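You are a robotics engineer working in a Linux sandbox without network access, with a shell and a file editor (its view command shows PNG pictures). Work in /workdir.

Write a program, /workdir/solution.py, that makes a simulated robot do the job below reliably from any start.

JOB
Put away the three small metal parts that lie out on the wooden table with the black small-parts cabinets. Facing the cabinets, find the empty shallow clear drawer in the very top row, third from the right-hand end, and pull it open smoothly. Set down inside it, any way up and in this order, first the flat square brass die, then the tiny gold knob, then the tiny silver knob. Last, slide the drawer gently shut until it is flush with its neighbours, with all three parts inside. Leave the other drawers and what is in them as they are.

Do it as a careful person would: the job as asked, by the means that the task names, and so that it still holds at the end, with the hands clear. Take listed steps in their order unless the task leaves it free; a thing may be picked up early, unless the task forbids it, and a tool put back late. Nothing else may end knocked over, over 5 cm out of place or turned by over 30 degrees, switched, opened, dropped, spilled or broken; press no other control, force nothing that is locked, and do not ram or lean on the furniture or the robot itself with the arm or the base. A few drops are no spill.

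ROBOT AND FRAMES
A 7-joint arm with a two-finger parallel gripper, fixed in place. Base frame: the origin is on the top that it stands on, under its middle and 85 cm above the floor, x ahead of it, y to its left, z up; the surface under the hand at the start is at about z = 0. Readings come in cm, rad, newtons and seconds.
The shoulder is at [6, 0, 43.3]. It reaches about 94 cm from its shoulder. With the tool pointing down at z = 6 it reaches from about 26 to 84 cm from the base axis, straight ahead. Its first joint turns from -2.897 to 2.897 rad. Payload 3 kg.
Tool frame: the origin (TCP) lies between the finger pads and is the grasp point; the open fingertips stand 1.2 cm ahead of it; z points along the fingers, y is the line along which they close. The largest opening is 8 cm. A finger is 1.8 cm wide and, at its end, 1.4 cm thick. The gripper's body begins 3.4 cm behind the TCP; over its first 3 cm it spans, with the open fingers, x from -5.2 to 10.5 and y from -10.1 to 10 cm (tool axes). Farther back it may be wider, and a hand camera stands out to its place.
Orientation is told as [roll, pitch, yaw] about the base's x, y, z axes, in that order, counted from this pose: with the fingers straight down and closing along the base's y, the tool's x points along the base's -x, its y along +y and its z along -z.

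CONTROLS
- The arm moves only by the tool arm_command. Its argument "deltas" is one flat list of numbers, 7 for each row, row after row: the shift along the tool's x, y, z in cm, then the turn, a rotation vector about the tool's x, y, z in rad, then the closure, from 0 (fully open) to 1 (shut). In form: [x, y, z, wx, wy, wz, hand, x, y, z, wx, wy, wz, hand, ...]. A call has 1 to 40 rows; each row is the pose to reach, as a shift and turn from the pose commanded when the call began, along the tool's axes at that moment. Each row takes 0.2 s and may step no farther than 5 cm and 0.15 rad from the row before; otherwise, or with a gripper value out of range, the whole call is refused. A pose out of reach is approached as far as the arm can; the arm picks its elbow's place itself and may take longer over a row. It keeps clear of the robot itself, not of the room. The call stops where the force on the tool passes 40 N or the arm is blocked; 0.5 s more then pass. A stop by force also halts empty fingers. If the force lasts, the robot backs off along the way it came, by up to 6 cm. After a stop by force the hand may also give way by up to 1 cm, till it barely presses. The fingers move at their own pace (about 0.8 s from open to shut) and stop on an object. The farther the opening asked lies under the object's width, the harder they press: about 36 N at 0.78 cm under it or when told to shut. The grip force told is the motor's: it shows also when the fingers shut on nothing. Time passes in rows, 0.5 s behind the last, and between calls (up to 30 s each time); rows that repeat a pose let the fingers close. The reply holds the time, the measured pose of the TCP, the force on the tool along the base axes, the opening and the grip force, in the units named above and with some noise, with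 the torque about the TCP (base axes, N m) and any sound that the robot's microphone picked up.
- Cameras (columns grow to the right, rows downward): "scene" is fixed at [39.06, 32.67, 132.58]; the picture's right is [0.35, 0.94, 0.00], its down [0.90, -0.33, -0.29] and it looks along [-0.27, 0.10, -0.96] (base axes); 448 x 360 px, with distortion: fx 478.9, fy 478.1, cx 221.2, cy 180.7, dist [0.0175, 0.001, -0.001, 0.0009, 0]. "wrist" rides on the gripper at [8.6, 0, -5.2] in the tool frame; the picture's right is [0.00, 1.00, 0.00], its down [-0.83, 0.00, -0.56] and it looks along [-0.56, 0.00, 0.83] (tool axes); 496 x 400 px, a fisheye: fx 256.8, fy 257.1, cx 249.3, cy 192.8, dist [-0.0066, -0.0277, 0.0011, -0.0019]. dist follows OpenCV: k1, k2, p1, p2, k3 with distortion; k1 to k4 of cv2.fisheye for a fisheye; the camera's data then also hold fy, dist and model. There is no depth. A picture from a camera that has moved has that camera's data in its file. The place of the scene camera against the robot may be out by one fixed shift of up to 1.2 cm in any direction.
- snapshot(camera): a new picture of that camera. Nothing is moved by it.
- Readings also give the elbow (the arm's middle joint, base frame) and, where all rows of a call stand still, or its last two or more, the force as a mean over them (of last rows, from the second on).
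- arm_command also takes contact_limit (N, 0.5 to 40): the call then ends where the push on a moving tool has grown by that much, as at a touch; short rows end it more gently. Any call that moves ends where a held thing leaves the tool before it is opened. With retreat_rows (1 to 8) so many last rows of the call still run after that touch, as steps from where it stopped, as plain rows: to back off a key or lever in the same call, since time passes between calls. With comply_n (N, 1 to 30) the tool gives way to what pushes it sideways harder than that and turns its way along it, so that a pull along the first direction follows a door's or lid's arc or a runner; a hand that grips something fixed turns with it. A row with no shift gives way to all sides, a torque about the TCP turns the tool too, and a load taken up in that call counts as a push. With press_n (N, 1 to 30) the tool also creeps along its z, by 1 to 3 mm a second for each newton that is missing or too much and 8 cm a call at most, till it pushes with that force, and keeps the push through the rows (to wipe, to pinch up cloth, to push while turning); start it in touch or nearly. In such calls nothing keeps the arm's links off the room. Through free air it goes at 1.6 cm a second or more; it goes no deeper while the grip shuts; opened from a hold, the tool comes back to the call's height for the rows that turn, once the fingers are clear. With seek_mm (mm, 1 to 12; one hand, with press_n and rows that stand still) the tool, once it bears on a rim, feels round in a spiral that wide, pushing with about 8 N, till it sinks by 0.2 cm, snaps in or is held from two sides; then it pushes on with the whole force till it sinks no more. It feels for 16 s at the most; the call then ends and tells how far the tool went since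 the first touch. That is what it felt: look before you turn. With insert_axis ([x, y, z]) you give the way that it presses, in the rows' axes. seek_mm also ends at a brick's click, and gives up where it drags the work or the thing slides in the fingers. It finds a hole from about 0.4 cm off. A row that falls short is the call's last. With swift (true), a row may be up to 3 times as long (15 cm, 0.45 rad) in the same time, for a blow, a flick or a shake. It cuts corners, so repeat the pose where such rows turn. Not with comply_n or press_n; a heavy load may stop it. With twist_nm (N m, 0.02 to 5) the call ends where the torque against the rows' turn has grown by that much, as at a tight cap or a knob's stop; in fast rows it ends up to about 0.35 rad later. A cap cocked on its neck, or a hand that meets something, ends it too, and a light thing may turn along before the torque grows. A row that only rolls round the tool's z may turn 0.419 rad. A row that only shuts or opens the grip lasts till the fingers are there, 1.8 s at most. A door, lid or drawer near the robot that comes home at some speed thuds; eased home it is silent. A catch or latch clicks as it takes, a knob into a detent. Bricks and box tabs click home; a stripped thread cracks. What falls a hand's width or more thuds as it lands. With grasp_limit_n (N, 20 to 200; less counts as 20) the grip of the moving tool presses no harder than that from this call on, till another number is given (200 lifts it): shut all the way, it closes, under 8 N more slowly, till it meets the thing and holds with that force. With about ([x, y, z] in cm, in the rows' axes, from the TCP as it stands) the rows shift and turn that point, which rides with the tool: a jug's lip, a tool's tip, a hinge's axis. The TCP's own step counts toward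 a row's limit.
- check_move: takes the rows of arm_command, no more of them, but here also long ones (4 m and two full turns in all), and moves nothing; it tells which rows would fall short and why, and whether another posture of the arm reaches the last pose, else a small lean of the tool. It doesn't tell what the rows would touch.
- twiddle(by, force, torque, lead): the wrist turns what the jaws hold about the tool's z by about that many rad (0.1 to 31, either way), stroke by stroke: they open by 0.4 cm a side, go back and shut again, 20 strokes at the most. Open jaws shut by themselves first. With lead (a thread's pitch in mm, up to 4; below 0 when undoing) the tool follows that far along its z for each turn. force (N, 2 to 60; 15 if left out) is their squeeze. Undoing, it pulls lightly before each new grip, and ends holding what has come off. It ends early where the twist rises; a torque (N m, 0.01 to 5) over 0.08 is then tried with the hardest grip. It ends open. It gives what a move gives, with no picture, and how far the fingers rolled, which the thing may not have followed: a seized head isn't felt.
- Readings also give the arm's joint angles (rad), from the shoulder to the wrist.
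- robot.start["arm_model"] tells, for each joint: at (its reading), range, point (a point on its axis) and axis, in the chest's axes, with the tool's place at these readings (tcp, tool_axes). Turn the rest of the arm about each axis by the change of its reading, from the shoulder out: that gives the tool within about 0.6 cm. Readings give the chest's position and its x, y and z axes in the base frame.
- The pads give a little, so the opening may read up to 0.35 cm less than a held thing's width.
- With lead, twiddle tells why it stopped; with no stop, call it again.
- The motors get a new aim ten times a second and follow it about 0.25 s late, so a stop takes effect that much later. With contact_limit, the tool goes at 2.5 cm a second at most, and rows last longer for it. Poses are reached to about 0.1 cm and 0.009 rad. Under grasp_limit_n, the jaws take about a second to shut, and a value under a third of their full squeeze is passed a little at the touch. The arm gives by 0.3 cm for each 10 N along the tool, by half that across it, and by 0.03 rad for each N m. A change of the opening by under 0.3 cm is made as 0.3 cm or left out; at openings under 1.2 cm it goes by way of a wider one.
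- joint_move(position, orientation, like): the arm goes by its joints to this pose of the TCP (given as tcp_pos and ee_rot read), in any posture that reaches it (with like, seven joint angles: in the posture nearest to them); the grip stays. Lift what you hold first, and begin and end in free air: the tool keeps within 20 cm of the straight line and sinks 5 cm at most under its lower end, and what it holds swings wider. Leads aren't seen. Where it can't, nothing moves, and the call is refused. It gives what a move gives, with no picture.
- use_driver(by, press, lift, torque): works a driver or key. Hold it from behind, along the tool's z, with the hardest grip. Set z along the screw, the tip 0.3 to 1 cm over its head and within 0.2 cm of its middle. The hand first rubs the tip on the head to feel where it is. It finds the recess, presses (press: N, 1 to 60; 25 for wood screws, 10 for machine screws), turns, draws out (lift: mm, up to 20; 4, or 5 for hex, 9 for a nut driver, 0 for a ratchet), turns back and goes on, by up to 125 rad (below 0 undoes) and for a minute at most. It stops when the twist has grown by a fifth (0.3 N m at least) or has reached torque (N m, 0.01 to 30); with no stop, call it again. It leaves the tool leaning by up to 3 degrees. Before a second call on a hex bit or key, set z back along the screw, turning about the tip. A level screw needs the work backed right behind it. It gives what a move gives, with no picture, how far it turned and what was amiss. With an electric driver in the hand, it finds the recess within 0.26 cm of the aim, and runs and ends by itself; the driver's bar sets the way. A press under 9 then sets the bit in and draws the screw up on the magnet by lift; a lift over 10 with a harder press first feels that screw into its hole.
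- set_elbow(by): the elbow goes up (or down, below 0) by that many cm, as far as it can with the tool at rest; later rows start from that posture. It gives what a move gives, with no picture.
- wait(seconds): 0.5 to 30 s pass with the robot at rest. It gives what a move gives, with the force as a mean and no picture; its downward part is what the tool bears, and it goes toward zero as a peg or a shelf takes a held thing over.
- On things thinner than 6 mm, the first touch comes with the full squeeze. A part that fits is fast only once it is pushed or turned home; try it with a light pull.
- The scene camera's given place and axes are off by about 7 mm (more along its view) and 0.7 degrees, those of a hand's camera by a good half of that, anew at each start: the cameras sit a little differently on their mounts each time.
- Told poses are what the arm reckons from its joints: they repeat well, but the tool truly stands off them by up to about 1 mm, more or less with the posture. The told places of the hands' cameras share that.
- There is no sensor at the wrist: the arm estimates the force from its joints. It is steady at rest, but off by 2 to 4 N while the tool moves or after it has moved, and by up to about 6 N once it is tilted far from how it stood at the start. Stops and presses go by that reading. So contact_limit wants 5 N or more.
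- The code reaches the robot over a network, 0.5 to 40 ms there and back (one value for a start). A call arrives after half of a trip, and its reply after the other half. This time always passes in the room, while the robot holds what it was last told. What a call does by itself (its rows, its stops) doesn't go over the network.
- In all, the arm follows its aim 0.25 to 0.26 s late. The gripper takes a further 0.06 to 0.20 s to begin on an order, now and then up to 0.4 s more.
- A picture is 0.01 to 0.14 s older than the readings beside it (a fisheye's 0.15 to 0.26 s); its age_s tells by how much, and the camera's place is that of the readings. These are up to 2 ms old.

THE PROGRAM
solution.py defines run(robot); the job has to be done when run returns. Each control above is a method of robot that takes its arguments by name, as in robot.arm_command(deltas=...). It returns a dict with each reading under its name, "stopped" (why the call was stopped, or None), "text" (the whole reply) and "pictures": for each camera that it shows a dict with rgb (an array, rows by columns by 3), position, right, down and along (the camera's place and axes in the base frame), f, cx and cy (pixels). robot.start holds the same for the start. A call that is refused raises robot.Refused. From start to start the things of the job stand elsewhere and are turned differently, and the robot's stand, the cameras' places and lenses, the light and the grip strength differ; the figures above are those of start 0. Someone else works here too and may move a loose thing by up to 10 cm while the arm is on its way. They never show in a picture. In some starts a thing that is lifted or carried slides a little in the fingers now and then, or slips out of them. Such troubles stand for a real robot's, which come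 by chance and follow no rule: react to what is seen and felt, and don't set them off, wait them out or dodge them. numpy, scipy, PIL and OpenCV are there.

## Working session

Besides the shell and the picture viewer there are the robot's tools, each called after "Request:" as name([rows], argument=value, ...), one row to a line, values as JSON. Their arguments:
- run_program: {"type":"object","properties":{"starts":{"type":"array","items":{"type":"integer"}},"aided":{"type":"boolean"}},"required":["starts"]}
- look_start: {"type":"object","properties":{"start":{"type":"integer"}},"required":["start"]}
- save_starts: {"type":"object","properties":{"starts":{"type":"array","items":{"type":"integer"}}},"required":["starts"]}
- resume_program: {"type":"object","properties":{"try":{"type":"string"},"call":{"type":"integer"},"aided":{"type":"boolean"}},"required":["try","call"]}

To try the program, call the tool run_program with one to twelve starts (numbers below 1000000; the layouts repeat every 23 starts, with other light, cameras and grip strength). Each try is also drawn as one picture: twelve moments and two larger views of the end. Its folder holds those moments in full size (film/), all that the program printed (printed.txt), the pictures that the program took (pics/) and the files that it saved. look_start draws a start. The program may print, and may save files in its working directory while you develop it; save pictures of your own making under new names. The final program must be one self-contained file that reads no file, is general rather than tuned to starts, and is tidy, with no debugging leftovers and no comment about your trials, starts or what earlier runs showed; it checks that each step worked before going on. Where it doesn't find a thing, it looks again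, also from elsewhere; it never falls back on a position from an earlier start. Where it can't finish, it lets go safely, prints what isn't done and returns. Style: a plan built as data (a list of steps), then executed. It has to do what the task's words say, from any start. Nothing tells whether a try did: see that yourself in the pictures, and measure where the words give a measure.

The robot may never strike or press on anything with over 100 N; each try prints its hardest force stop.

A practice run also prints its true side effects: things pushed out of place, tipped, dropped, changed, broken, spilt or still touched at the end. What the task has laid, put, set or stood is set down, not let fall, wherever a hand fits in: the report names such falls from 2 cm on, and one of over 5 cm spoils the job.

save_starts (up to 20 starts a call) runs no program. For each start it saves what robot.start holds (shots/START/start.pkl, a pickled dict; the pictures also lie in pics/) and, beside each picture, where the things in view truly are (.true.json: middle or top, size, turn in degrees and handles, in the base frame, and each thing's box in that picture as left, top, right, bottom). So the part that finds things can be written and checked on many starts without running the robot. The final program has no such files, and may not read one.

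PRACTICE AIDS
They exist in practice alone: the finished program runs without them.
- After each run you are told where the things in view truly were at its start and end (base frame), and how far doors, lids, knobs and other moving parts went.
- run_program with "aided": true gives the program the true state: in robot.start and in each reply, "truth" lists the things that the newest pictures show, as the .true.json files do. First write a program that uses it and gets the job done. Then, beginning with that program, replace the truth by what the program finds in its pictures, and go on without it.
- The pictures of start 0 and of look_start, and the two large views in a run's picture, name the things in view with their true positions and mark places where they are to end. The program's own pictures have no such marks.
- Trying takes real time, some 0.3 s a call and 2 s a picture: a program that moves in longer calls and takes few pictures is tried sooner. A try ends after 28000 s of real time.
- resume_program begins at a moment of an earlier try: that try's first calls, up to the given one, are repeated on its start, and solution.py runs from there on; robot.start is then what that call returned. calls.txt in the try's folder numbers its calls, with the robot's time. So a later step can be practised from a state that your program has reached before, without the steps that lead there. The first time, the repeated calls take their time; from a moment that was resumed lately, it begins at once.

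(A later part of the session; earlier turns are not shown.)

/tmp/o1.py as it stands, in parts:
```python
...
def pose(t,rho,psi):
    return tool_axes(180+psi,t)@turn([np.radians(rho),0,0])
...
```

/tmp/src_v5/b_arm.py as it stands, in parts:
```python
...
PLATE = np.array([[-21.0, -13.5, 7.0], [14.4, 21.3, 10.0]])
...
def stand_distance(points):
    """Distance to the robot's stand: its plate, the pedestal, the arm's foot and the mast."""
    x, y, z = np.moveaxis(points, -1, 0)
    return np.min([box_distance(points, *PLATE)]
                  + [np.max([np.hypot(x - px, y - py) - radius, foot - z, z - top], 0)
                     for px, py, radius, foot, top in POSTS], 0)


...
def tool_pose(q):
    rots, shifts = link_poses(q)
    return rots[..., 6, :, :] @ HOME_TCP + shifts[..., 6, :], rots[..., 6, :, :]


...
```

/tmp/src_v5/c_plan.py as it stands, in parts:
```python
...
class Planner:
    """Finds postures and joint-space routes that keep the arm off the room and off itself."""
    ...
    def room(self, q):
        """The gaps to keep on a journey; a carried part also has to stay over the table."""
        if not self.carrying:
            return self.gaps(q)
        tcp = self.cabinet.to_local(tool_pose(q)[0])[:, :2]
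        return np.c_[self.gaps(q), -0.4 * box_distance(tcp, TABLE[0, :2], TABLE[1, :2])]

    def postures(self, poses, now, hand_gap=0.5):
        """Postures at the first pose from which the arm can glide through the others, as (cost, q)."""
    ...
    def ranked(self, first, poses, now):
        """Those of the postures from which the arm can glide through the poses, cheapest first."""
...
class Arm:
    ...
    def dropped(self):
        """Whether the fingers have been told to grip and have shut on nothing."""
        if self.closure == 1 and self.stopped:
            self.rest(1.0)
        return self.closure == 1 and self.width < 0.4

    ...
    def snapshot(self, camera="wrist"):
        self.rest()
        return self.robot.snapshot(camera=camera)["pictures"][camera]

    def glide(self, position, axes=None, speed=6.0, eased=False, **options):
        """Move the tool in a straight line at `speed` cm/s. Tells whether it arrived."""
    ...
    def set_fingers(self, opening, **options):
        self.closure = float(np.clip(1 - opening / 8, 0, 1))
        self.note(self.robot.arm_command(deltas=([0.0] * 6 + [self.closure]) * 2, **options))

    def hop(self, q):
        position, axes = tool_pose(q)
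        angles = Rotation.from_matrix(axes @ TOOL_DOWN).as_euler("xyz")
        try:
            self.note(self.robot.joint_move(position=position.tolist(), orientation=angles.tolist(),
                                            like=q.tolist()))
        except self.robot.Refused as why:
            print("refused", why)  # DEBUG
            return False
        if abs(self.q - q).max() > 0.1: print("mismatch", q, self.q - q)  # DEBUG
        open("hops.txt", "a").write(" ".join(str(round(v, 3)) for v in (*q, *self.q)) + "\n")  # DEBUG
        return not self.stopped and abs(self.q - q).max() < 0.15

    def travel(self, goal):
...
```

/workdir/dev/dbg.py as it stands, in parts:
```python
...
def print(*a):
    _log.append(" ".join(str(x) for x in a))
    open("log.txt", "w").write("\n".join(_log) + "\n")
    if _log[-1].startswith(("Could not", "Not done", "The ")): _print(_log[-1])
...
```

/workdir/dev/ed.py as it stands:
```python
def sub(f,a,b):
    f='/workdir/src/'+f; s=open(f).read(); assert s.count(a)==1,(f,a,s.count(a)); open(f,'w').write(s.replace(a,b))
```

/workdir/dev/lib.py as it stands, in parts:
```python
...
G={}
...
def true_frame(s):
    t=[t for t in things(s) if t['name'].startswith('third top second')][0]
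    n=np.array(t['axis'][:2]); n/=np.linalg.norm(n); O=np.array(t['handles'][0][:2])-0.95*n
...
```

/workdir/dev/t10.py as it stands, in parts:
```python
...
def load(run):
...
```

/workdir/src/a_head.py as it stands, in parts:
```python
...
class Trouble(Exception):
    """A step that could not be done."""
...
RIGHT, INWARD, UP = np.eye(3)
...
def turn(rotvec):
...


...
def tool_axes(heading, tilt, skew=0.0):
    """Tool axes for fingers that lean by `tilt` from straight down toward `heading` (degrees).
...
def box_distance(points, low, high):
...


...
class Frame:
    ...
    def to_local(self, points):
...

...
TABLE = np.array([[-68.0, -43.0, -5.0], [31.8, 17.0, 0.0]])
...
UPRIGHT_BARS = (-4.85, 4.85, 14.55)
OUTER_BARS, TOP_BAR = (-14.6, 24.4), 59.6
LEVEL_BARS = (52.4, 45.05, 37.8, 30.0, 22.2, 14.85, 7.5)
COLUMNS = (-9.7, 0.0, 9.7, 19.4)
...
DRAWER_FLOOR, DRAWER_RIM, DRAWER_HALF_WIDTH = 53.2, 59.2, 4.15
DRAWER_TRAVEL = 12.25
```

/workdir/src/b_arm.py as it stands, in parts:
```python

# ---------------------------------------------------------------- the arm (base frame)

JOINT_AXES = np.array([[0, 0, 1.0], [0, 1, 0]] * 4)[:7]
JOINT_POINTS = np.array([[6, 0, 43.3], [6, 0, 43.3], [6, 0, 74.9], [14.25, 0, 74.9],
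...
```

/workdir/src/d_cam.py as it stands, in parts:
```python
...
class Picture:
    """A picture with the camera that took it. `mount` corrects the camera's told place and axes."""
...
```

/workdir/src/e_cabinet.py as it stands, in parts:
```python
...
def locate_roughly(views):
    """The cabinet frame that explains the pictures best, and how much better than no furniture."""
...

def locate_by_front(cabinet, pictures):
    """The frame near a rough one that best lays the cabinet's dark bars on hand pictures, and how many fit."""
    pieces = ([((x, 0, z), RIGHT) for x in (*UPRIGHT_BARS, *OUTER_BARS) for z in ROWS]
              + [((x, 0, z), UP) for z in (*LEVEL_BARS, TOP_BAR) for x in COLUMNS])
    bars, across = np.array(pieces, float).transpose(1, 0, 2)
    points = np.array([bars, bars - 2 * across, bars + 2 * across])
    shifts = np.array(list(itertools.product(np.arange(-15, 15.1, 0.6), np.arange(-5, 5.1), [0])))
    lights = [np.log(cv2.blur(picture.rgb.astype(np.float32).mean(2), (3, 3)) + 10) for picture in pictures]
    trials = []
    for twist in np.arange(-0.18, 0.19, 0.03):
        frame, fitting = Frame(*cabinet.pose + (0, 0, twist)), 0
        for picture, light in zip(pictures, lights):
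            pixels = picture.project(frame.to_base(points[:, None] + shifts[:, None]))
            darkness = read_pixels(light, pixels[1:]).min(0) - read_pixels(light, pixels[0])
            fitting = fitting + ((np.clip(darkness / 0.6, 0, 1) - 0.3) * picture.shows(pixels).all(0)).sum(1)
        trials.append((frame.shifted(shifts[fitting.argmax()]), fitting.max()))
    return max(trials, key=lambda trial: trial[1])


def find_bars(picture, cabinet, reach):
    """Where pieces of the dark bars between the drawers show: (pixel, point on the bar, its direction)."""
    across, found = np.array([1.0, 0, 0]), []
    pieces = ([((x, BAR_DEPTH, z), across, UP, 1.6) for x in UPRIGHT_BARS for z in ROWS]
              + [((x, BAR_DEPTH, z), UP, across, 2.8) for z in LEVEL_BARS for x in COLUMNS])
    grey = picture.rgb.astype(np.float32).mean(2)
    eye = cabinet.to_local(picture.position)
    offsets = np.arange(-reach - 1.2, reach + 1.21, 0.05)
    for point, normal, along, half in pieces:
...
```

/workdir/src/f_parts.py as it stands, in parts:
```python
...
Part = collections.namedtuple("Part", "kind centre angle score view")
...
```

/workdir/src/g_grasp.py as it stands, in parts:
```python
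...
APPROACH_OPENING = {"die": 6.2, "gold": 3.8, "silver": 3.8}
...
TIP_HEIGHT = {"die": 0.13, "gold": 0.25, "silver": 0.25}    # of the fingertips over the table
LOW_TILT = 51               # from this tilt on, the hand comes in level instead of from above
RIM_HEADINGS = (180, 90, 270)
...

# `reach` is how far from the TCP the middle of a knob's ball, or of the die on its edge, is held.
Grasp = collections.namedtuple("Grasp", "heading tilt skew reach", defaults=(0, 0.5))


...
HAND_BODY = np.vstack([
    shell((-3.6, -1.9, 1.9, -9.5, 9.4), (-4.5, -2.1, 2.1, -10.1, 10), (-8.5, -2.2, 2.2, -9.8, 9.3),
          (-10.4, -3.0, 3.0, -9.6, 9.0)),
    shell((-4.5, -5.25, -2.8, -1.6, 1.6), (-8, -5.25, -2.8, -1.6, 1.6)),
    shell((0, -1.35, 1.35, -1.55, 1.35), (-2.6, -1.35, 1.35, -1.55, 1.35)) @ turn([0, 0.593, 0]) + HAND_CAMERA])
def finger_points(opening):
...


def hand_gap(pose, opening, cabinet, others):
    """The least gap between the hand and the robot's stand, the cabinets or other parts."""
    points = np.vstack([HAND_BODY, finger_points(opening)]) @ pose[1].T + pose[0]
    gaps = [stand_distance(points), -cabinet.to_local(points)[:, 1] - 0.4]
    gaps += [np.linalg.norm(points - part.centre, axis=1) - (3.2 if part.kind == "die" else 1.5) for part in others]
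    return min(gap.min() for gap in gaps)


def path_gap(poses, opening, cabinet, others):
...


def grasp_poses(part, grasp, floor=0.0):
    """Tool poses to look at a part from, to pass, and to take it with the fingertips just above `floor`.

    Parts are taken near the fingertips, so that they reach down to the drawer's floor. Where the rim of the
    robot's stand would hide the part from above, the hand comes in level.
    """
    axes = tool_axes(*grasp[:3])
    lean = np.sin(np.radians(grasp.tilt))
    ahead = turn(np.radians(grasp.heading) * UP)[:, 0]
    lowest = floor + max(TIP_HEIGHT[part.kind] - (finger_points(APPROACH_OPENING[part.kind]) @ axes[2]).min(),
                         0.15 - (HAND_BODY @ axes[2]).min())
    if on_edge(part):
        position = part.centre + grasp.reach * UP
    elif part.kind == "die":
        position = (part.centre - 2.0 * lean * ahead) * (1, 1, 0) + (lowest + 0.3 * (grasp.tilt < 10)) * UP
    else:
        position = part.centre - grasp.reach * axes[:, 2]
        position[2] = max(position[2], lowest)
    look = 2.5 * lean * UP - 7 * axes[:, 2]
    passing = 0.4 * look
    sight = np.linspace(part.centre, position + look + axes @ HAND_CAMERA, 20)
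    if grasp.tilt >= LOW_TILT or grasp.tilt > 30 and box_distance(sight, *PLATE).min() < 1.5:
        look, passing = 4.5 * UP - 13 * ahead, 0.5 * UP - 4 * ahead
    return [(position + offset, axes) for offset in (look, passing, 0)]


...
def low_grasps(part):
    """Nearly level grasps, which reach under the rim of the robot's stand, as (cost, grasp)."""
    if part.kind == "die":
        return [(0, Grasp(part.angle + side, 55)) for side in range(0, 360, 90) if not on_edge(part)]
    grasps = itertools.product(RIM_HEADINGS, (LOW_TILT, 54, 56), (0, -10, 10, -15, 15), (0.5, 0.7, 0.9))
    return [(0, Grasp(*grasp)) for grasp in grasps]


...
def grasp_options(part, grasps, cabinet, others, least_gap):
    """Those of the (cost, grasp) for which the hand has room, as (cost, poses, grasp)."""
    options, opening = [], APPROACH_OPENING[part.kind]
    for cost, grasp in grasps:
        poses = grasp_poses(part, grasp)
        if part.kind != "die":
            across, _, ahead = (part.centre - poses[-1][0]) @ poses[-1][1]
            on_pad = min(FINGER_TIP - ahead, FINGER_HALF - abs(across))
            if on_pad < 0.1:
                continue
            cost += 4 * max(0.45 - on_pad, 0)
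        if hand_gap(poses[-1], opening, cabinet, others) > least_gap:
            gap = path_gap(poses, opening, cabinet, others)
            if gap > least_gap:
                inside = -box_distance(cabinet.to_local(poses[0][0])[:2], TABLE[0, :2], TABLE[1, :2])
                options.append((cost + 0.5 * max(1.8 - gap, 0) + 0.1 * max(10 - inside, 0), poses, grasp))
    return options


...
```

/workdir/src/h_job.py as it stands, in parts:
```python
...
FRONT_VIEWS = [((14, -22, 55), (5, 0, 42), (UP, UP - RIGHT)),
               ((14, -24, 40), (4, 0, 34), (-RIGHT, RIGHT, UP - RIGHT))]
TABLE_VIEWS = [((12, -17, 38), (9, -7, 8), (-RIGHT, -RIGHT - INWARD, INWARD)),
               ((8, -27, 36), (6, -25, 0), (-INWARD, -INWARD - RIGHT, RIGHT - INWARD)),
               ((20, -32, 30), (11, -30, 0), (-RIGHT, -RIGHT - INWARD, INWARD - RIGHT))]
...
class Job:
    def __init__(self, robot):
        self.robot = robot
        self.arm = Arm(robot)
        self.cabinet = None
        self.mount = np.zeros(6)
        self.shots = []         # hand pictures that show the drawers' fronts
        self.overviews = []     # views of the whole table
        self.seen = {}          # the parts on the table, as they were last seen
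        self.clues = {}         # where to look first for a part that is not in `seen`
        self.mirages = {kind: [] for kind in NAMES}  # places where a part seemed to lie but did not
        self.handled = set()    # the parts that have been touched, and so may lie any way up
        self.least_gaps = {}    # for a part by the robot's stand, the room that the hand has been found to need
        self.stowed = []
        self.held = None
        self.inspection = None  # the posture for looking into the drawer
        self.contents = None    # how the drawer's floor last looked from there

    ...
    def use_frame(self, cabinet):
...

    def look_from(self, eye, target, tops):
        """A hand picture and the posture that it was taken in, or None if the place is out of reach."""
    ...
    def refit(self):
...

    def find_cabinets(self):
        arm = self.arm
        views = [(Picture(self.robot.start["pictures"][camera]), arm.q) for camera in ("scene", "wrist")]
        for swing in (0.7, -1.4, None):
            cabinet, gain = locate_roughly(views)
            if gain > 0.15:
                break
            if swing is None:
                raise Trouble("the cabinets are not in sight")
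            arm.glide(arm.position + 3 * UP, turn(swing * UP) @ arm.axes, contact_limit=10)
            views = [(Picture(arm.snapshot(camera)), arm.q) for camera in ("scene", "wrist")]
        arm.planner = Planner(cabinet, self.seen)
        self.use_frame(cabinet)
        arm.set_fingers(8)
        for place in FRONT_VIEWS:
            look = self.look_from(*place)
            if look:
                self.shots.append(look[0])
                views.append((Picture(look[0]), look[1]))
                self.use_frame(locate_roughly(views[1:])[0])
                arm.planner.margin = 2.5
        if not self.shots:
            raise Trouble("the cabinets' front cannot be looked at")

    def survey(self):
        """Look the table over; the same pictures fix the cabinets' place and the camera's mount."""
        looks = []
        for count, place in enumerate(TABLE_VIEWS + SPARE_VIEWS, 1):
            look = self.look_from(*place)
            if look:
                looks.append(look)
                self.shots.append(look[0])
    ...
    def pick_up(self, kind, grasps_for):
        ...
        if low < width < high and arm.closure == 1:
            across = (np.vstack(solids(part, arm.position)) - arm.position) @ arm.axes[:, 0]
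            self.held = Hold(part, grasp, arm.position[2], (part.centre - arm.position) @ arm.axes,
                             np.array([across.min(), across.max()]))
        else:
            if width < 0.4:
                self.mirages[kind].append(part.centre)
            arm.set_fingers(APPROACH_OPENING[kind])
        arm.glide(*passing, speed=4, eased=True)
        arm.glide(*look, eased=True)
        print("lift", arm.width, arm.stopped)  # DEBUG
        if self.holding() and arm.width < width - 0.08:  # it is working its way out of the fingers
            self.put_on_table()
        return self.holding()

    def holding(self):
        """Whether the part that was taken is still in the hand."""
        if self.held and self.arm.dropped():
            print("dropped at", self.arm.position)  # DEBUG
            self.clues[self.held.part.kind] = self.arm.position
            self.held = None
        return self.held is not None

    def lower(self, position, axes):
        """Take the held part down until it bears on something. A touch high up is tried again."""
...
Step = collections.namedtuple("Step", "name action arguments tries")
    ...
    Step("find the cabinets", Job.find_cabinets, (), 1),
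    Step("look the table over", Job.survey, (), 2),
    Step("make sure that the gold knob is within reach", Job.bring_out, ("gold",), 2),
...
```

```bash
cd /workdir && python3 - <<'E'
import sys; sys.path.insert(0,'dev')
from ed import sub
s=open('src/e_cabinet.py').read(); i=s.index('def locate_by_front'); j=s.index('def find_bars'); open('src/e_cabinet.py','w').write(s[:i]+s[j:])
sub('a_head.py','''OUTER_BARS, TOP_BAR = (-14.6, 24.4), 59.6
''','')
sub('h_job.py','''        self.shots = []         # hand pictures that show the drawers' fronts
''','''        self.room_views = []    # pictures of the furniture, each with the arm's posture
        self.shots = []         # hand pictures that show the drawers' fronts
''')
sub('h_job.py','''    def find_cabinets(self):
        arm = self.arm
        views = [(Picture(self.robot.start["pictures"][camera]), arm.q) for camera in ("scene", "wrist")]
        for swing in (0.7, -1.4, None):
            cabinet, gain = locate_roughly(views)
            if gain > 0.15:
                break
            if swing is None:
                raise Trouble("the cabinets are not in sight")
            arm.glide(arm.position + 3 * UP, turn(swing * UP) @ arm.axes, contact_limit=10)
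            views = [(Picture(arm.snapshot(camera)), arm.q) for camera in ("scene", "wrist")]
        arm.planner = Planner(cabinet, self.seen)
        self.use_frame(cabinet)
        arm.set_fingers(8)
        for place in FRONT_VIEWS:
            look = self.look_from(*place)
            if look:
                self.shots.append(look[0])
                views.append((Picture(look[0]), look[1]))
                self.use_frame(locate_roughly(views[1:])[0])
                arm.planner.margin = 2.5
        if not self.shots:
            raise Trouble("the cabinets' front cannot be looked at")
''','''    def find_cabinets(self):
        arm = self.arm
        pictures = [self.robot.start["pictures"][camera] for camera in ("scene", "wrist")]
        for swing in (0.7, -1.4, None):
            self.room_views += [(Picture(picture), arm.q) for picture in pictures]
            cabinet, gain = locate_roughly(self.room_views)
            if gain > 0.15:
                break
            if swing is None:
                raise Trouble("the cabinets are not in sight")
            arm.glide(arm.position + 3 * UP, turn(swing * UP) @ arm.axes, contact_limit=10)
            pictures = [arm.snapshot(camera) for camera in ("scene", "wrist")]
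        arm.planner = Planner(cabinet, self.seen)
        self.use_frame(cabinet)

    def view_furniture(self, place):
        """A look from this place, which also goes into the rough fit of the furniture."""
        look = self.look_from(*place)
        if look:
            self.shots.append(look[0])
            self.room_views.append((Picture(look[0]), look[1]))
            self.use_frame(locate_roughly(self.room_views)[0])
            print("rough", self.cabinet.pose)  # DEBUG
        return look

    def view_fronts(self):
        self.arm.set_fingers(8)
        if not any([self.view_furniture(place) for place in FRONT_VIEWS]):
            raise Trouble("the cabinets' front cannot be looked at")
        self.arm.planner.margin = 2.5
''')
sub('h_job.py','''            look = self.look_from(*place)
            if look:
                looks.append(look)
                self.shots.append(look[0])
            if count >= len(TABLE_VIEWS) and looks and self.refit():
''','''            looks += filter(None, [self.view_furniture(place)])
            if count >= len(TABLE_VIEWS) and looks and self.refit():
''')
sub('h_job.py','''    Step("look the table over"''','''    Step("look at their front", Job.view_fronts, (), 2),
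    Step("look the table over"''')
sub('c_plan.py','''    def hop(self, q):
        position, axes = tool_pose(q)
''','''    def hop(self, q):
        """One joint move. If the arm meets something on the way, it goes back and keeps farther off from then on."""
        before = self.q
        self.move_joints(q)
        if self.stopped and not self.dropped():
            self.move_joints(before)
            self.planner.margin += 1
            raise Trouble("the arm has met something on its way")
        return abs(self.q - q).max() < 0.15

    def move_joints(self, q):
        position, axes = tool_pose(q)
''')
sub('c_plan.py','''            print("refused", why)  # DEBUG
            return False
''','''            print("refused", why)  # DEBUG
            self.stopped = None
            return  # DEBUG
''')
sub('c_plan.py','''        return not self.stopped and abs(self.q - q).max() < 0.15
''','')
E
dev/mk.sh; grep -n -A26 "def hop" src/c_plan.py | cut -c1-130; cd dev; python3 -c "
import pickle
P=pickle.load(open('parts.pkl','rb'))
from lib import *
for l in range(23):
    F=true_frame(l)
    for t in P[l]:
        c=np.array(t[1],float); d=stand_distance(c)
        if box_distance(c[:2],PLATE[0,:2],PLATE[1,:2])<3: print(l,t[0],c,'rim',round(float(box_distance(c[:2],PLATE[0,:2],PLATE[1,:2])),1),'edge',round(F.to_local(c)[1]+43,1),round(F.heading))
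"
```

```text
195:    def hop(self, q):
196-        """One joint move. If the arm meets something on the way, it goes back and keeps farther off from then on."""
197-        before = self.q
198-        self.move_joints(q)
199-        if self.stopped and not self.dropped():
200-            self.move_joints(before)
201-            self.planner.margin += 1
202-            raise Trouble("the arm has met something on its way")
203-        return abs(self.q - q).max() < 0.15
204-
205-    def move_joints(self, q):
206-        position, axes = tool_pose(q)
207-        angles = Rotation.from_matrix(axes @ TOOL_DOWN).as_euler("xyz")
208-        try:
209-            self.note(self.robot.joint_move(position=position.tolist(), orientation=angles.tolist(),
210-                                            like=q.tolist()))
211-        except self.robot.Refused as why:
212-            print("refused", why)  # DEBUG
213-            self.stopped = None
214-            return  # DEBUG
215-        if abs(self.q - q).max() > 0.1: print("mismatch", q, self.q - q)  # DEBUG
216-        open("hops.txt", "a").write(" ".join(str(round(v, 3)) for v in (*q, *self.q)) + "\n")  # DEBUG
217-
218-    def travel(self, goal):
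219-        """Go to a posture through free air, in short joint moves. Tells whether it arrived."""
220-        self.planner.carrying = self.closure == 1
221-        for _ in range(3):
2 lid knob [ 9.1 11.6  1.1] rim -5.3 edge 22.5 0
6 lid knob [11.1 10.7  1.1] rim -3.3 edge 21.6 0
7 lid knob [11.1 -8.1  1.1] rim -3.3 edge 2.8 0
7 lid knob [16.1  4.2  1.1] rim 1.7 edge 15.0 0
19 lid knob [11.2 -7.9  1.1] rim -3.2 edge 3.0 0
```

```bash
cd /workdir && for d in runs/*_start*; do s=${d##*start}; l=$((s%23)); if [ -f $d/log.txt ] && { [ $l = 6 ] || [ $l = 7 ] || [ $l = 19 ]; }; then echo "== $(basename $d) L$l"; grep -A3 -E "^close.*tilt=5[1-9]" $d/log.txt | grep -E "^close|^allowed|^grip|^swing" | sed -E 's/np\.(int64|float32|float64)//g; s/Grasp|Part|kind=|centre=array|view=|heading=|angle=//g; s/ +/ /g' | cut -c1-120 | head -6; fi; done
```

```text
== 016_start7 L7
== 026_start6 L6
close (180, tilt=54, skew=0, reach=0.5) ('silver', ([11.45, 10.64, 1.45]), None, score=(0.7161659))
grip 1.36 None [11.86 10.6 1.76] [11.85 10.64 1.75]
== 026_start7 L7
close (180, tilt=56, skew=-10, reach=0.7) ('gold', ([11.16, -8.22, 1.45]), None, score=(0.6652179))
grip 1.33 None [11.74 -8.32 2.39] [11.73 -8.34 2.38]
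close (180, tilt=54, skew=15, reach=0.5) ('silver', ([16.12, 4.11, 1.45]), None, score=(0.7165046))
grip 1.41 None [16.49 4.19 2.09] [16.51 4.24 2.15]
== 028_start19 L19
close (180, tilt=56, skew=-15, reach=0.7) ('gold', ([11.26, -7.77, 1.45]), None, score=(0.725896))
grip 1.34 None [11.83 -7.99 2.49] [11.82 -7.96 2.5 ]
== 031_start121 L6
close (180, tilt=54, skew=0, reach=0.7) ('silver', ([11.08, 10.74, 1.45]), None, score=(0.7286519), )
grip 1.35 None [11.62 10.75 1.91] [11.64 10.74 1.86]
== 031_start122 L7
close (180, tilt=56, skew=-10, reach=0.9) ('gold', ([10.82, -8.15, 1.45]), None, score=(0.690667), )
close ((65), tilt=55, skew=0, reach=0.5) ('die', ([36.82, 8.9 , 0.6 ]), (66), score=(0.7803742), )
grip 3.97 None [36.12 7.41 1.9 ] [36.16 7.4 1.87]
close ((90), tilt=55, skew=0, reach=0.5) ('die', ([30.25, 1.98, 0.6 ]), (1), score=(0.66784567), )
grip 3.97 None [30.26 0.35 1.9 ] [30.27 0.34 1.87]
close ((91), tilt=55, skew=0, reach=0.5) ('die', ([29.76, 1.71, 0.6 ]), (-1), score=(0.6539013), )
== 032_start134 L19
close (180, tilt=54, skew=-15, reach=0.9) ('gold', ([11.13, -8.01, 1.45]), None, score=(0.77771956), )
grip 1.31 None [11.9 -8.34 2.44] [11.83 -8.24 2.35]
== 032_start145 L7
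close (180, tilt=56, skew=-10, reach=0.9) ('gold', ([11.05, -7.98, 1.45]), None, score=(0.64094865), )
close (180, tilt=56, skew=-10, reach=0.9) ('gold', ([11.06, -8.01, 1.45]), None, score=(0.65512097), )
close ((66), tilt=55, skew=0, reach=0.5) ('die', ([36.93, 9.09, 0.6 ]), (66), score=(0.71847546), )
grip 3.96 None [36.23 7.58 1.84] [36.26 7.59 1.87]
close ((98), tilt=55, skew=0, reach=0.5) ('die', ([40.75, 12.6 , 0.6 ]), (10), score=(0.5143538), )
grip 3.96 None [41.01 10.95 1.84] [41.03 10.98 1.87]
== 039_start168 L7
close (180, tilt=54, skew=-15, reach=0.7) ('gold', ([11.24, -7.96, 1.45]), None, score=(0.6441987), )
allowed 0.2631038249555849 False
close (180, tilt=54, skew=-15, reach=0.9) ('gold', ([11.26, -7.95, 1.45]), None, score=(0.6154363), )
allowed 0.3680846942743783 False
close ((66), tilt=55, skew=0, reach=0.5) ('die', ([37.1 , 8.98, 0.6 ]), (66), score=(0.6395761), )
allowed 3.812503095115291 True
== 046_start305 L6
close (180, tilt=54, skew=0, reach=0.7) ('silver', ([11.16, 10.61, 1.45]), None, score=(0.67746246), )
allowed 0.5104328108214178 True
grip 0.0 None [11.72 10.6 1.84] [11.73 10.61 1.86]
== 046_start306 L7
close (180, tilt=56, skew=-10, reach=0.9) ('gold', ([10.97, -8.23, 1.45]), None, score=(0.64411056), )
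allowed 0.3180349073415929 False
close ((66), tilt=50, skew=0, reach=0.5) ('die', ([36.89, 8.77, 0.6 ]), (67), score=(0.6832596), )
```

```bash
cd /workdir/dev && cat > t25.py <<'E'
from lib import *
import itertools
F=true_frame(7)
def parts_gap(pose,op):
    out=[]
    for pts in (finger_points(op),HAND_BODY):
        P=pts@pose[1].T+pose[0]; d=stand_distance(P); k=d.argmin(); out.append((round(float(d[k]),2),pts[k].round(1).tolist()))
    return out
for c in ((11.1,-8.1),(10.9,-8.3),(11.1,10.7)):
    p=Part('gold',np.array([*c,1.45]),None,1,None); R=[]
    for h,t,sk,r in itertools.product(range(140,221,5),(46,48,51,54,57,60),(-20,-15,-10,-5,0,5,10,15,20),(0.5,0.7,0.9)):
        g=Grasp(h,t,sk,r); G['LOW_TILT']=40; poses=grasp_poses(p,g)
        across,_,ahead=(p.centre-poses[-1][0])@poses[-1][1]; on=min(1.2-ahead,0.9-abs(across))
        if on<0.1: continue
        R.append((hand_gap(poses[-1],3.0,F,[]),on,g,poses))
    print(c)
    for lo in (0.1,0.3,0.45,0.6):
        for gap,on,g,poses in sorted([r for r in R if r[1]>lo],key=lambda r:-r[0])[:2]:
            print('  on>',lo,round(gap,2),'path',round(path_gap(poses,3.0,F,[]),2),'on',round(on,2),tuple(g),poses[-1][0],parts_gap(poses[-1],3.0))
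E
python3 t25.py
```

```text
(11.1, -8.1)
  on> 0.1 0.35 path 0.35 on 0.11 (180, 57, -10, 0.9) [11.84 -8.26  2.29] [(1.0, [0.9, 2.8, 1.2]), (0.35, [9.7, 1.2, -4.4])]
  on> 0.1 0.27 path 0.27 on 0.19 (180, 54, -15, 0.9) [11.8  -8.33  2.15] [(1.15, [0.9, 2.8, 1.2]), (0.27, [2.1, -2.8, -5.8])]
  on> 0.3 0.18 path 0.18 on 0.33 (180, 54, -15, 0.7) [11.65 -8.28  2.15] [(0.99, [0.9, 2.8, 1.2]), (0.18, [2.1, -2.2, -5.8])]
  on> 0.3 0.14 path 0.14 on 0.31 (180, 57, -15, 0.5) [11.51 -8.23  2.41] [(0.86, [0.9, 2.8, 1.2]), (0.14, [2.1, -2.8, -5.8])]
  on> 0.45 0.08 path 0.08 on 0.47 (180, 54, -15, 0.5) [11.49 -8.23  2.15] [(0.82, [0.9, 2.8, 1.2]), (0.08, [2.1, -3.4, -6.3])]
  on> 0.45 -0.03 path -0.03 on 0.47 (185, 54, -15, 0.5) [11.5  -8.19  2.15] [(0.62, [0.9, 2.8, 1.2]), (-0.03, [1.9, 8.8, -3.6])]
  on> 0.6 -0.42 path -0.42 on 0.64 (190, 54, -5, 0.5) [11.5  -8.07  1.84] [(0.15, [0.9, 2.8, 1.2]), (-0.42, [2.1, 9.8, -5.8])]
  on> 0.6 -0.43 path -0.43 on 0.64 (185, 54, -5, 0.5) [11.51 -8.11  1.84] [(0.3, [0.9, 2.8, 1.2]), (-0.43, [9.7, 1.2, -4.4])]
(10.9, -8.3)
  on> 0.1 0.33 path 0.33 on 0.11 (180, 57, -10, 0.9) [11.64 -8.46  2.29] [(0.91, [0.9, 2.8, 1.2]), (0.33, [2.1, -2.4, -5.4])]
  on> 0.1 0.23 path 0.23 on 0.25 (180, 57, -10, 0.7) [11.48 -8.42  2.29] [(0.75, [0.9, 2.8, 1.2]), (0.23, [2.1, -4.0, -5.8])]
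  on> 0.3 0.13 path 0.13 on 0.39 (180, 57, -10, 0.5) [11.31 -8.39  2.29] [(0.59, [0.9, 2.8, 1.2]), (0.13, [2.1, -3.4, -5.8])]
  on> 0.3 0.08 path 0.08 on 0.42 (180, 54, -10, 0.7) [11.46 -8.42  2.  ] [(0.71, [0.9, 2.8, 1.2]), (0.08, [9.7, 1.2, -4.4])]
  on> 0.45 -0.01 path -0.01 on 0.55 (180, 54, -10, 0.5) [11.3  -8.39  2.  ] [(0.56, [0.9, 2.8, 1.2]), (-0.01, [9.7, 1.2, -4.4])]
  on> 0.45 -0.02 path -0.02 on 0.47 (180, 54, -15, 0.5) [11.29 -8.43  2.15] [(0.73, [0.9, 2.8, 1.2]), (-0.02, [2.1, -1.0, -5.8])]
  on> 0.6 -0.33 path -0.33 on 0.64 (185, 54, -5, 0.5) [11.31 -8.31  1.84] [(0.22, [0.9, 2.8, 1.2]), (-0.33, [9.7, 1.2, -4.4])]
  on> 0.6 -0.43 path -0.43 on 0.64 (180, 54, -5, 0.5) [11.3  -8.34  1.84] [(0.39, [0.9, 2.8, 1.2]), (-0.43, [9.7, 1.2, -4.4])]
(11.1, 10.7)
  on> 0.1 0.63 path 0.63 on 0.21 (180, 57, 0, 0.9) [11.85 10.7   2.1 ] [(2.0, [1.0, 2.0, -3.7]), (0.63, [2.1, -10.1, -4.9])]
  on> 0.1 0.53 path 0.53 on 0.16 (180, 57, -5, 0.9) [11.85 10.62  2.19] [(1.75, [1.0, 4.1, -3.7]), (0.53, [2.1, -7.1, -5.4])]
  on> 0.3 0.52 path 0.52 on 0.35 (180, 57, 0, 0.7) [11.69 10.7   2.1 ] [(1.89, [0.9, -2.8, 1.2]), (0.52, [2.1, -10.1, -4.9])]
  on> 0.3 0.46 path 0.46 on 0.5 (180, 54, 0, 0.7) [11.67 10.7   1.86] [(1.88, [0.9, -2.8, 1.2]), (0.46, [2.1, -10.0, -5.4])]
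  on> 0.45 0.46 path 0.46 on 0.5 (180, 54, 0, 0.7) [11.67 10.7   1.86] [(1.88, [0.9, -2.8, 1.2]), (0.46, [2.1, -10.0, -5.4])]
  on> 0.45 0.45 path 0.45 on 0.49 (180, 57, 0, 0.5) [11.52 10.7   2.1 ] [(1.76, [0.9, -2.8, 1.2]), (0.45, [2.1, -10.1, -4.9])]
  on> 0.6 0.42 path 0.42 on 0.7 (180, 54, 0, 0.5) [11.5  10.7   1.75] [(1.75, [0.9, -2.8, 1.2]), (0.42, [2.1, -10.0, -5.4])]
  on> 0.6 0.33 path 0.33 on 0.64 (180, 54, 5, 0.5) [11.5  10.74  1.84] [(1.87, [0.9, -2.8, 1.2]), (0.33, [2.1, 9.7, -6.3])]
```

```bash
cd /workdir/dev && cat > t26.py <<'E'
from lib import *
F=true_frame(7); rng=np.random.default_rng(0)
def gaps(x,c,op):
    axes=tool_axes(*x[:3]); pos=c-axes@np.array([x[3],0,x[4]])
    Fi=finger_points(op)@axes.T+pos; B=HAND_BODY@axes.T+pos
    tb=lambda P: box_distance(F.to_local(P),*TABLE).min()
    return np.array([stand_distance(Fi).min(),stand_distance(B).min(),tb(Fi)+0.4,tb(B)+0.4]),pos
for c in ((11.1,-8.1),(11.1,10.7),(9.1,11.6)):
  c=np.array([*c,1.45])
  for on in (0.25,0.45):
    best=[]
    for k in range(25):
        x0=np.array([rng.uniform(130,220),rng.uniform(45,90),rng.uniform(-30,30),0,1.2-on])
        def f(x):
            y=x.copy(); y[3]=np.clip(y[3],on-0.9,0.9-on); y[4]=min(y[4],1.2-on)
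            return -gaps(y,c,3.2)[0].min()+abs(y-x).sum()
        r=minimize(f,x0,method='Nelder-Mead',options={'initial_simplex':x0+np.vstack([np.zeros(5),np.diag([8,6,8,.3,-.2])]),'maxfev':500})
        best.append((r.fun,r.x))
    best.sort(key=lambda b:b[0])
    for fun,x in best[:3]: print(c[:2],on,round(-fun,2),x,*gaps(x,c,3.2))
E
time python3 t26.py
```

```text
[11.1 -8.1] 0.25 1.04 [116.76  75.52   0.55  -0.65   0.95] [1.1  1.04 1.54 1.75] [11.45 -8.77  2.32]
[11.1 -8.1] 0.25 1.03 [125.92  75.63   6.38  -0.65   0.95] [1.83 1.03 1.47 1.03] [11.63 -8.65  2.31]
[11.1 -8.1] 0.25 1.03 [136.96  75.2   -4.74  -0.64   0.95] [1.83 1.03 1.48 1.03] [11.59 -8.67  2.32]
[11.1 -8.1] 0.45 0.92 [118.    73.42   1.31  -0.45   0.65] [0.92 0.92 1.24 1.61] [11.35 -8.53  2.06]
[11.1 -8.1] 0.45 0.9 [117.38  73.39  16.12  -0.45   0.76] [1.69 0.91 1.07 0.91] [11.55 -8.51  2.09]
[11.1 -8.1] 0.45 0.72 [139.59  71.44 -11.39  -0.46   0.01] [0.73 0.72 0.88 0.73] [11.   -8.01  1.89]
[11.1 10.7] 0.25 0.68 [179.99  52.65  -0.     0.38   0.95] [2.15 0.68 0.68 0.68] [12.08 10.7   1.73]
[11.1 10.7] 0.25 0.68 [180.04  52.65   0.     0.38   0.95] [2.15 0.68 0.68 0.68] [12.09 10.7   1.73]
[11.1 10.7] 0.25 0.68 [180.    52.78  -0.01   0.36   0.95] [2.14 0.68 0.69 0.68] [12.07 10.7   1.74]
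[11.1 10.7] 0.45 0.61 [180.02  52.66  -0.     0.31   0.74] [1.98 0.61 0.61 0.61] [11.88 10.7   1.66]
[11.1 10.7] 0.45 0.61 [180.15  52.71  -0.51   0.3    0.75] [1.97 0.61 0.61 0.61] [11.88 10.7   1.67]
[11.1 10.7] 0.45 0.6 [180.    52.25   0.     0.34   0.75] [2.   0.6  0.6  0.65] [11.9  10.7   1.64]
[ 9.1 11.6] 0.25 0.11 [180.52  56.3   -0.37   0.47   0.95] [1.28 0.11 0.56 0.11] [10.15 11.6   1.59]
[ 9.1 11.6] 0.25 0.1 [179.98  57.69  -0.     0.23   0.89] [1.15 0.1  0.73 0.1 ] [ 9.98 11.6   1.73]
[ 9.1 11.6] 0.25 0.07 [180.    55.19   0.     0.65   0.86] [1.29 0.07 0.38 0.07] [10.18 11.6   1.41]
[ 9.1 11.6] 0.45 0.03 [180.    59.78   0.    -0.08   0.75] [0.97 0.03 0.92 0.03] [ 9.71 11.6   1.9 ]
[ 9.1 11.6] 0.45 0.02 [180.02  61.61  -0.02  -0.37   0.69] [0.85 0.02 1.14 0.02] [ 9.54 11.6   2.1 ]
[ 9.1 11.6] 0.45 0.02 [179.94  59.37   0.07  -0.02   0.75] [0.99 0.02 0.86 0.02] [ 9.74 11.6   1.85]
real	0m36.518s
user	0m36.623s
sys	0m0.070s
```

```bash
cd /workdir && python3 - <<'E'
import sys; sys.path.insert(0,'dev')
from ed import sub
sub('a_head.py','''

# ---------------------------------------------------------------- the arm (base frame)''','''

# ---------------------------------------------------------------- the arm (base frame)''') if False else None
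sub('a_head.py','''DRAWER_TRAVEL = 12.25
''','''DRAWER_TRAVEL = 12.25


def inside_table(cabinet, points):
    """How far base-frame points lie within the table's edges, seen from above."""
    return -box_distance(cabinet.to_local(points)[..., :2], TABLE[0, :2], TABLE[1, :2])
''')
sub('c_plan.py','''        tcp = self.cabinet.to_local(tool_pose(q)[0])[:, :2]
        return np.c_[self.gaps(q), -0.4 * box_distance(tcp, TABLE[0, :2], TABLE[1, :2])]
''','''        return np.c_[self.gaps(q), 0.4 * inside_table(self.cabinet, tool_pose(q)[0])]
''')
sub('g_grasp.py','''# `reach` is how far from the TCP the middle of a knob's ball, or of the die on its edge, is held.
Grasp = collections.namedtuple("Grasp", "heading tilt skew reach", defaults=(0, 0.5))
''','''# The middle of a knob's ball, or of the die on its edge, is held `reach` ahead of the TCP and `rise` lower.
Grasp = collections.namedtuple("Grasp", "heading tilt skew reach rise", defaults=(0, 0.5, 0))
''')
sub('g_grasp.py','''    """The least gap between the hand and the robot's stand, the cabinets or other parts."""
    points = np.vstack([HAND_BODY, finger_points(opening)]) @ pose[1].T + pose[0]
    gaps = [stand_distance(points), -cabinet.to_local(points)[:, 1] - 0.4]
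''','''    """The least gap between the hand and the robot's stand, the cabinets or other parts. It may skim the table."""
    points = np.vstack([HAND_BODY, finger_points(opening)]) @ pose[1].T + pose[0]
    gaps = [stand_distance(points), -cabinet.to_local(points)[:, 1] - 0.4,
            np.where(points[:, 2] < -0.1, -inside_table(cabinet, points), np.inf)]
''')
sub('g_grasp.py','''    lowest = floor + max(TIP_HEIGHT[part.kind] - (finger_points(APPROACH_OPENING[part.kind]) @ axes[2]).min(),
                         0.15 - (HAND_BODY @ axes[2]).min())
''','''    body = HAND_BODY @ axes.T
    over_table = inside_table(part.view.cabinet, part.centre + body) > -0.6
    lowest = floor + max(TIP_HEIGHT[part.kind] - (finger_points(APPROACH_OPENING[part.kind]) @ axes[2]).min(),
                         0.15 - body[over_table, 2].min(initial=0))
''')
sub('g_grasp.py','''        position[2] = max(position[2], lowest)
''','''        position[2] = max(position[2] + grasp.rise, lowest)
''')
sub('g_grasp.py','''    """Nearly level grasps, which reach under the rim of the robot's stand, as (cost, grasp)."""
''','''    """Nearly level grasps, which reach under the rim of the robot's stand, as (cost, grasp).

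    The hand either skims the table straight toward a rim, or hangs beyond the table's edge and so can lean further.
    """
''')
sub('g_grasp.py','''    grasps = itertools.product(RIM_HEADINGS, (LOW_TILT, 54, 56), (0, -10, 10, -15, 15), (0.5, 0.7, 0.9))
    return [(0, Grasp(*grasp)) for grasp in grasps]
''','''    grasps = [*itertools.product(RIM_HEADINGS, (LOW_TILT, 54, 56), (0, -10, 10, -15, 15), (0.5, 0.7, 0.9)),
              *itertools.product(part.view.cabinet.heading + np.arange(40, 141, 10), (66, 70, 74), [0], (0.5, 0.7),
                                 (0.25, 0.45))]
    return [(0, Grasp(*grasp)) for grasp in grasps]
''')
sub('g_grasp.py','''                inside = -box_distance(cabinet.to_local(poses[0][0])[:2], TABLE[0, :2], TABLE[1, :2])
                options.append((cost + 0.5 * max(1.8 - gap, 0) + 0.1 * max(10 - inside, 0), poses, grasp))
''','''                cost += np.interp(gap, (0.3, 0.6, 1.8), (2.5, 0.6, 0))
                options.append((cost + 0.1 * max(10 - inside_table(cabinet, poses[0][0]), 0), poses, grasp))
''')
sub('h_job.py','''        arm.glide(*passing, speed=4, eased=True)
        arm.glide(*look, eased=True)
''','''        for pose, speed in zip(self.way_back([passing, look]), (4, 6)):
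            arm.glide(*pose, speed=speed, eased=True)
''')
sub('h_job.py','''    def holding(self):
''','''    def way_back(self, poses):
        """The poses that lead away from a grasp. If there is room, they are shifted to keep a held part over the table."""
        arm, cabinet = self.arm, self.cabinet
        nearest = min(cabinet.to_local(arm.position)[1], TABLE[0, 1] + 5)
        shifted = [(arm.position, arm.axes)] + [
            (position + max(nearest - cabinet.to_local(position)[1], 0) * cabinet.axes[:, 1], axes)
            for position, axes in poses]
        if (self.held and path_gap(shifted, arm.width, cabinet, self.seen.values()) > 0.5
                and arm.planner.ranked(arm.q[None], shifted, arm.q)):
            return shifted[1:]
        return poses

    def holding(self):
''')
E
dev/mk.sh; cd dev; cat > t27.py <<'E'
from lib import *
import types,time
for l,c,z,a in ((7,(11.1,-8.1),1.45,None),(7,(10.8,-8.3),1.45,None),(19,(11.2,-7.9),1.45,None),(7,(11.1,-8.1),0.75,30),(6,(11.1,10.7),1.45,None),(7,(9.5,-8.5),1.45,None)):
    F=true_frame(l); p=Part('gold',np.array([*c,z]),a,1,types.SimpleNamespace(cabinet=F))
    t=time.time(); O=sorted(grasp_options(p,low_grasps(p),F,[],0.3),key=lambda o:o[0]); print(l,c,z,len(O),round(time.time()-t,1))
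    pl=Planner(F,{}); pl.margin=2.5
    for cost,poses,g in O[:3]:
        ps=pl.postures(poses,np.array([0,0.2,0,2,0,1,-.8]))
        print('   ',round(cost,2),np.array(g),'gap',round(path_gap(poses,3.8,F,[]),2),poses[2][0],len(ps),ps and (round(ps[0][0],2),ps[0][1]))
E
python3 t27.py
```

```text
7 (11.1, -8.1) 1.45 17 0.2
    2.36 [120.    74.     0.     0.5    0.45] gap 0.87 [11.34 -8.52  2.04] 27 (np.float64(0.89), array([-0.47,  0.95, -0.46,  2.2 ,  0.38,  1.46, -0.34]))
    2.46 [120.    74.     0.     0.5    0.25] gap 0.67 [11.34 -8.52  1.84] 24 (np.float64(0.88), array([-0.44,  0.97, -0.48,  2.19,  0.4 ,  1.47, -0.36]))
    2.46 [120.    70.     0.     0.5    0.25] gap 0.66 [11.33 -8.51  1.87] 24 (np.float64(1.03), array([-0.47,  0.9 , -0.45,  2.25,  0.38,  1.37, -0.33]))
7 (10.8, -8.3) 1.45 21 0.3
    2.34 [130.    70.     0.     0.5    0.25] gap 0.67 [11.1  -8.66  1.87] 29 (np.float64(0.98), array([-0.4 ,  0.88, -0.41,  2.26,  0.3 ,  1.34, -0.3 ]))
    2.39 [120.    74.     0.     0.5    0.45] gap 0.84 [11.04 -8.72  2.04] 24 (np.float64(0.88), array([-0.44,  0.97, -0.49,  2.2 ,  0.39,  1.47, -0.36]))
    2.47 [120.    70.     0.     0.5    0.25] gap 0.69 [11.03 -8.71  1.87] 24 (np.float64(1.01), array([-0.47,  0.91, -0.46,  2.25,  0.38,  1.37, -0.34]))
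19 (11.2, -7.9) 1.45 16 0.2
    2.37 [120.    74.     0.     0.5    0.45] gap 0.8 [11.44 -8.32  2.04] 27 (np.float64(0.94), array([-0.46,  0.95, -0.46,  2.2 ,  0.38,  1.46, -0.34]))
    2.44 [120.    74.     0.     0.5    0.25] gap 0.67 [11.44 -8.32  1.84] 24 (np.float64(0.93), array([-0.43,  0.97, -0.48,  2.2 ,  0.4 ,  1.46, -0.36]))
    2.45 [120.    70.     0.     0.5    0.25] gap 0.65 [11.43 -8.31  1.87] 24 (np.float64(1.08), array([-0.45,  0.91, -0.47,  2.25,  0.4 ,  1.38, -0.34]))
7 (11.1, -8.1) 0.75 20 0.2
    3.07 [120.    70.     0.     0.5    0.25] gap 0.57 [11.33 -8.51  1.51] 26 (np.float64(1.02), array([-0.46,  0.92, -0.46,  2.24,  0.39,  1.37, -0.34]))
    3.07 [120.    70.     0.     0.5    0.45] gap 0.57 [11.33 -8.51  1.51] 24 (np.float64(1.02), array([-0.43,  0.93, -0.48,  2.24,  0.42,  1.38, -0.36]))
    3.19 [120.    70.     0.     0.7    0.25] gap 0.57 [11.43 -8.67  1.51] 25 (np.float64(0.95), array([-0.46,  0.92, -0.46,  2.24,  0.4 ,  1.38, -0.34]))
6 (11.1, 10.7) 1.45 11 0.2
    1.12 [180.   56.    0.    0.7   0. ] gap 0.54 [11.68 10.7   1.99] 22 (np.float64(0.5), array([0.17, 0.64, 0.13, 2.54, 0.22, 0.93, 0.08]))
    1.26 [180.   56.    0.    0.9   0. ] gap 0.62 [11.85 10.7   1.99] 21 (np.float64(0.5), array([0.16, 0.64, 0.13, 2.53, 0.22, 0.93, 0.08]))
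    1.47 [180.   56.    0.    0.5   0. ] gap 0.46 [11.51 10.7   1.99] 19 (np.float64(0.5), array([0.17, 0.64, 0.13, 2.54, 0.22, 0.93, 0.08]))
7 (9.5, -8.5) 1.45 10 0.2
    2.35 [130.    74.     0.     0.5    0.45] gap 0.7 [ 9.81 -8.87  2.04] 28 (np.float64(1.12), array([-0.42,  0.92, -0.41,  2.23,  0.27,  1.4 , -0.32]))
    2.36 [130.    74.     0.     0.5    0.25] gap 0.67 [ 9.81 -8.87  1.84] 27 (np.float64(1.11), array([-0.37,  0.95, -0.45,  2.23,  0.31,  1.41, -0.35]))
    2.43 [130.    74.     0.     0.7    0.25] gap 0.72 [ 9.93 -9.02  1.89] 24 (np.float64(1.03), array([-0.42,  0.93, -0.41,  2.22,  0.27,  1.4 , -0.32]))
```

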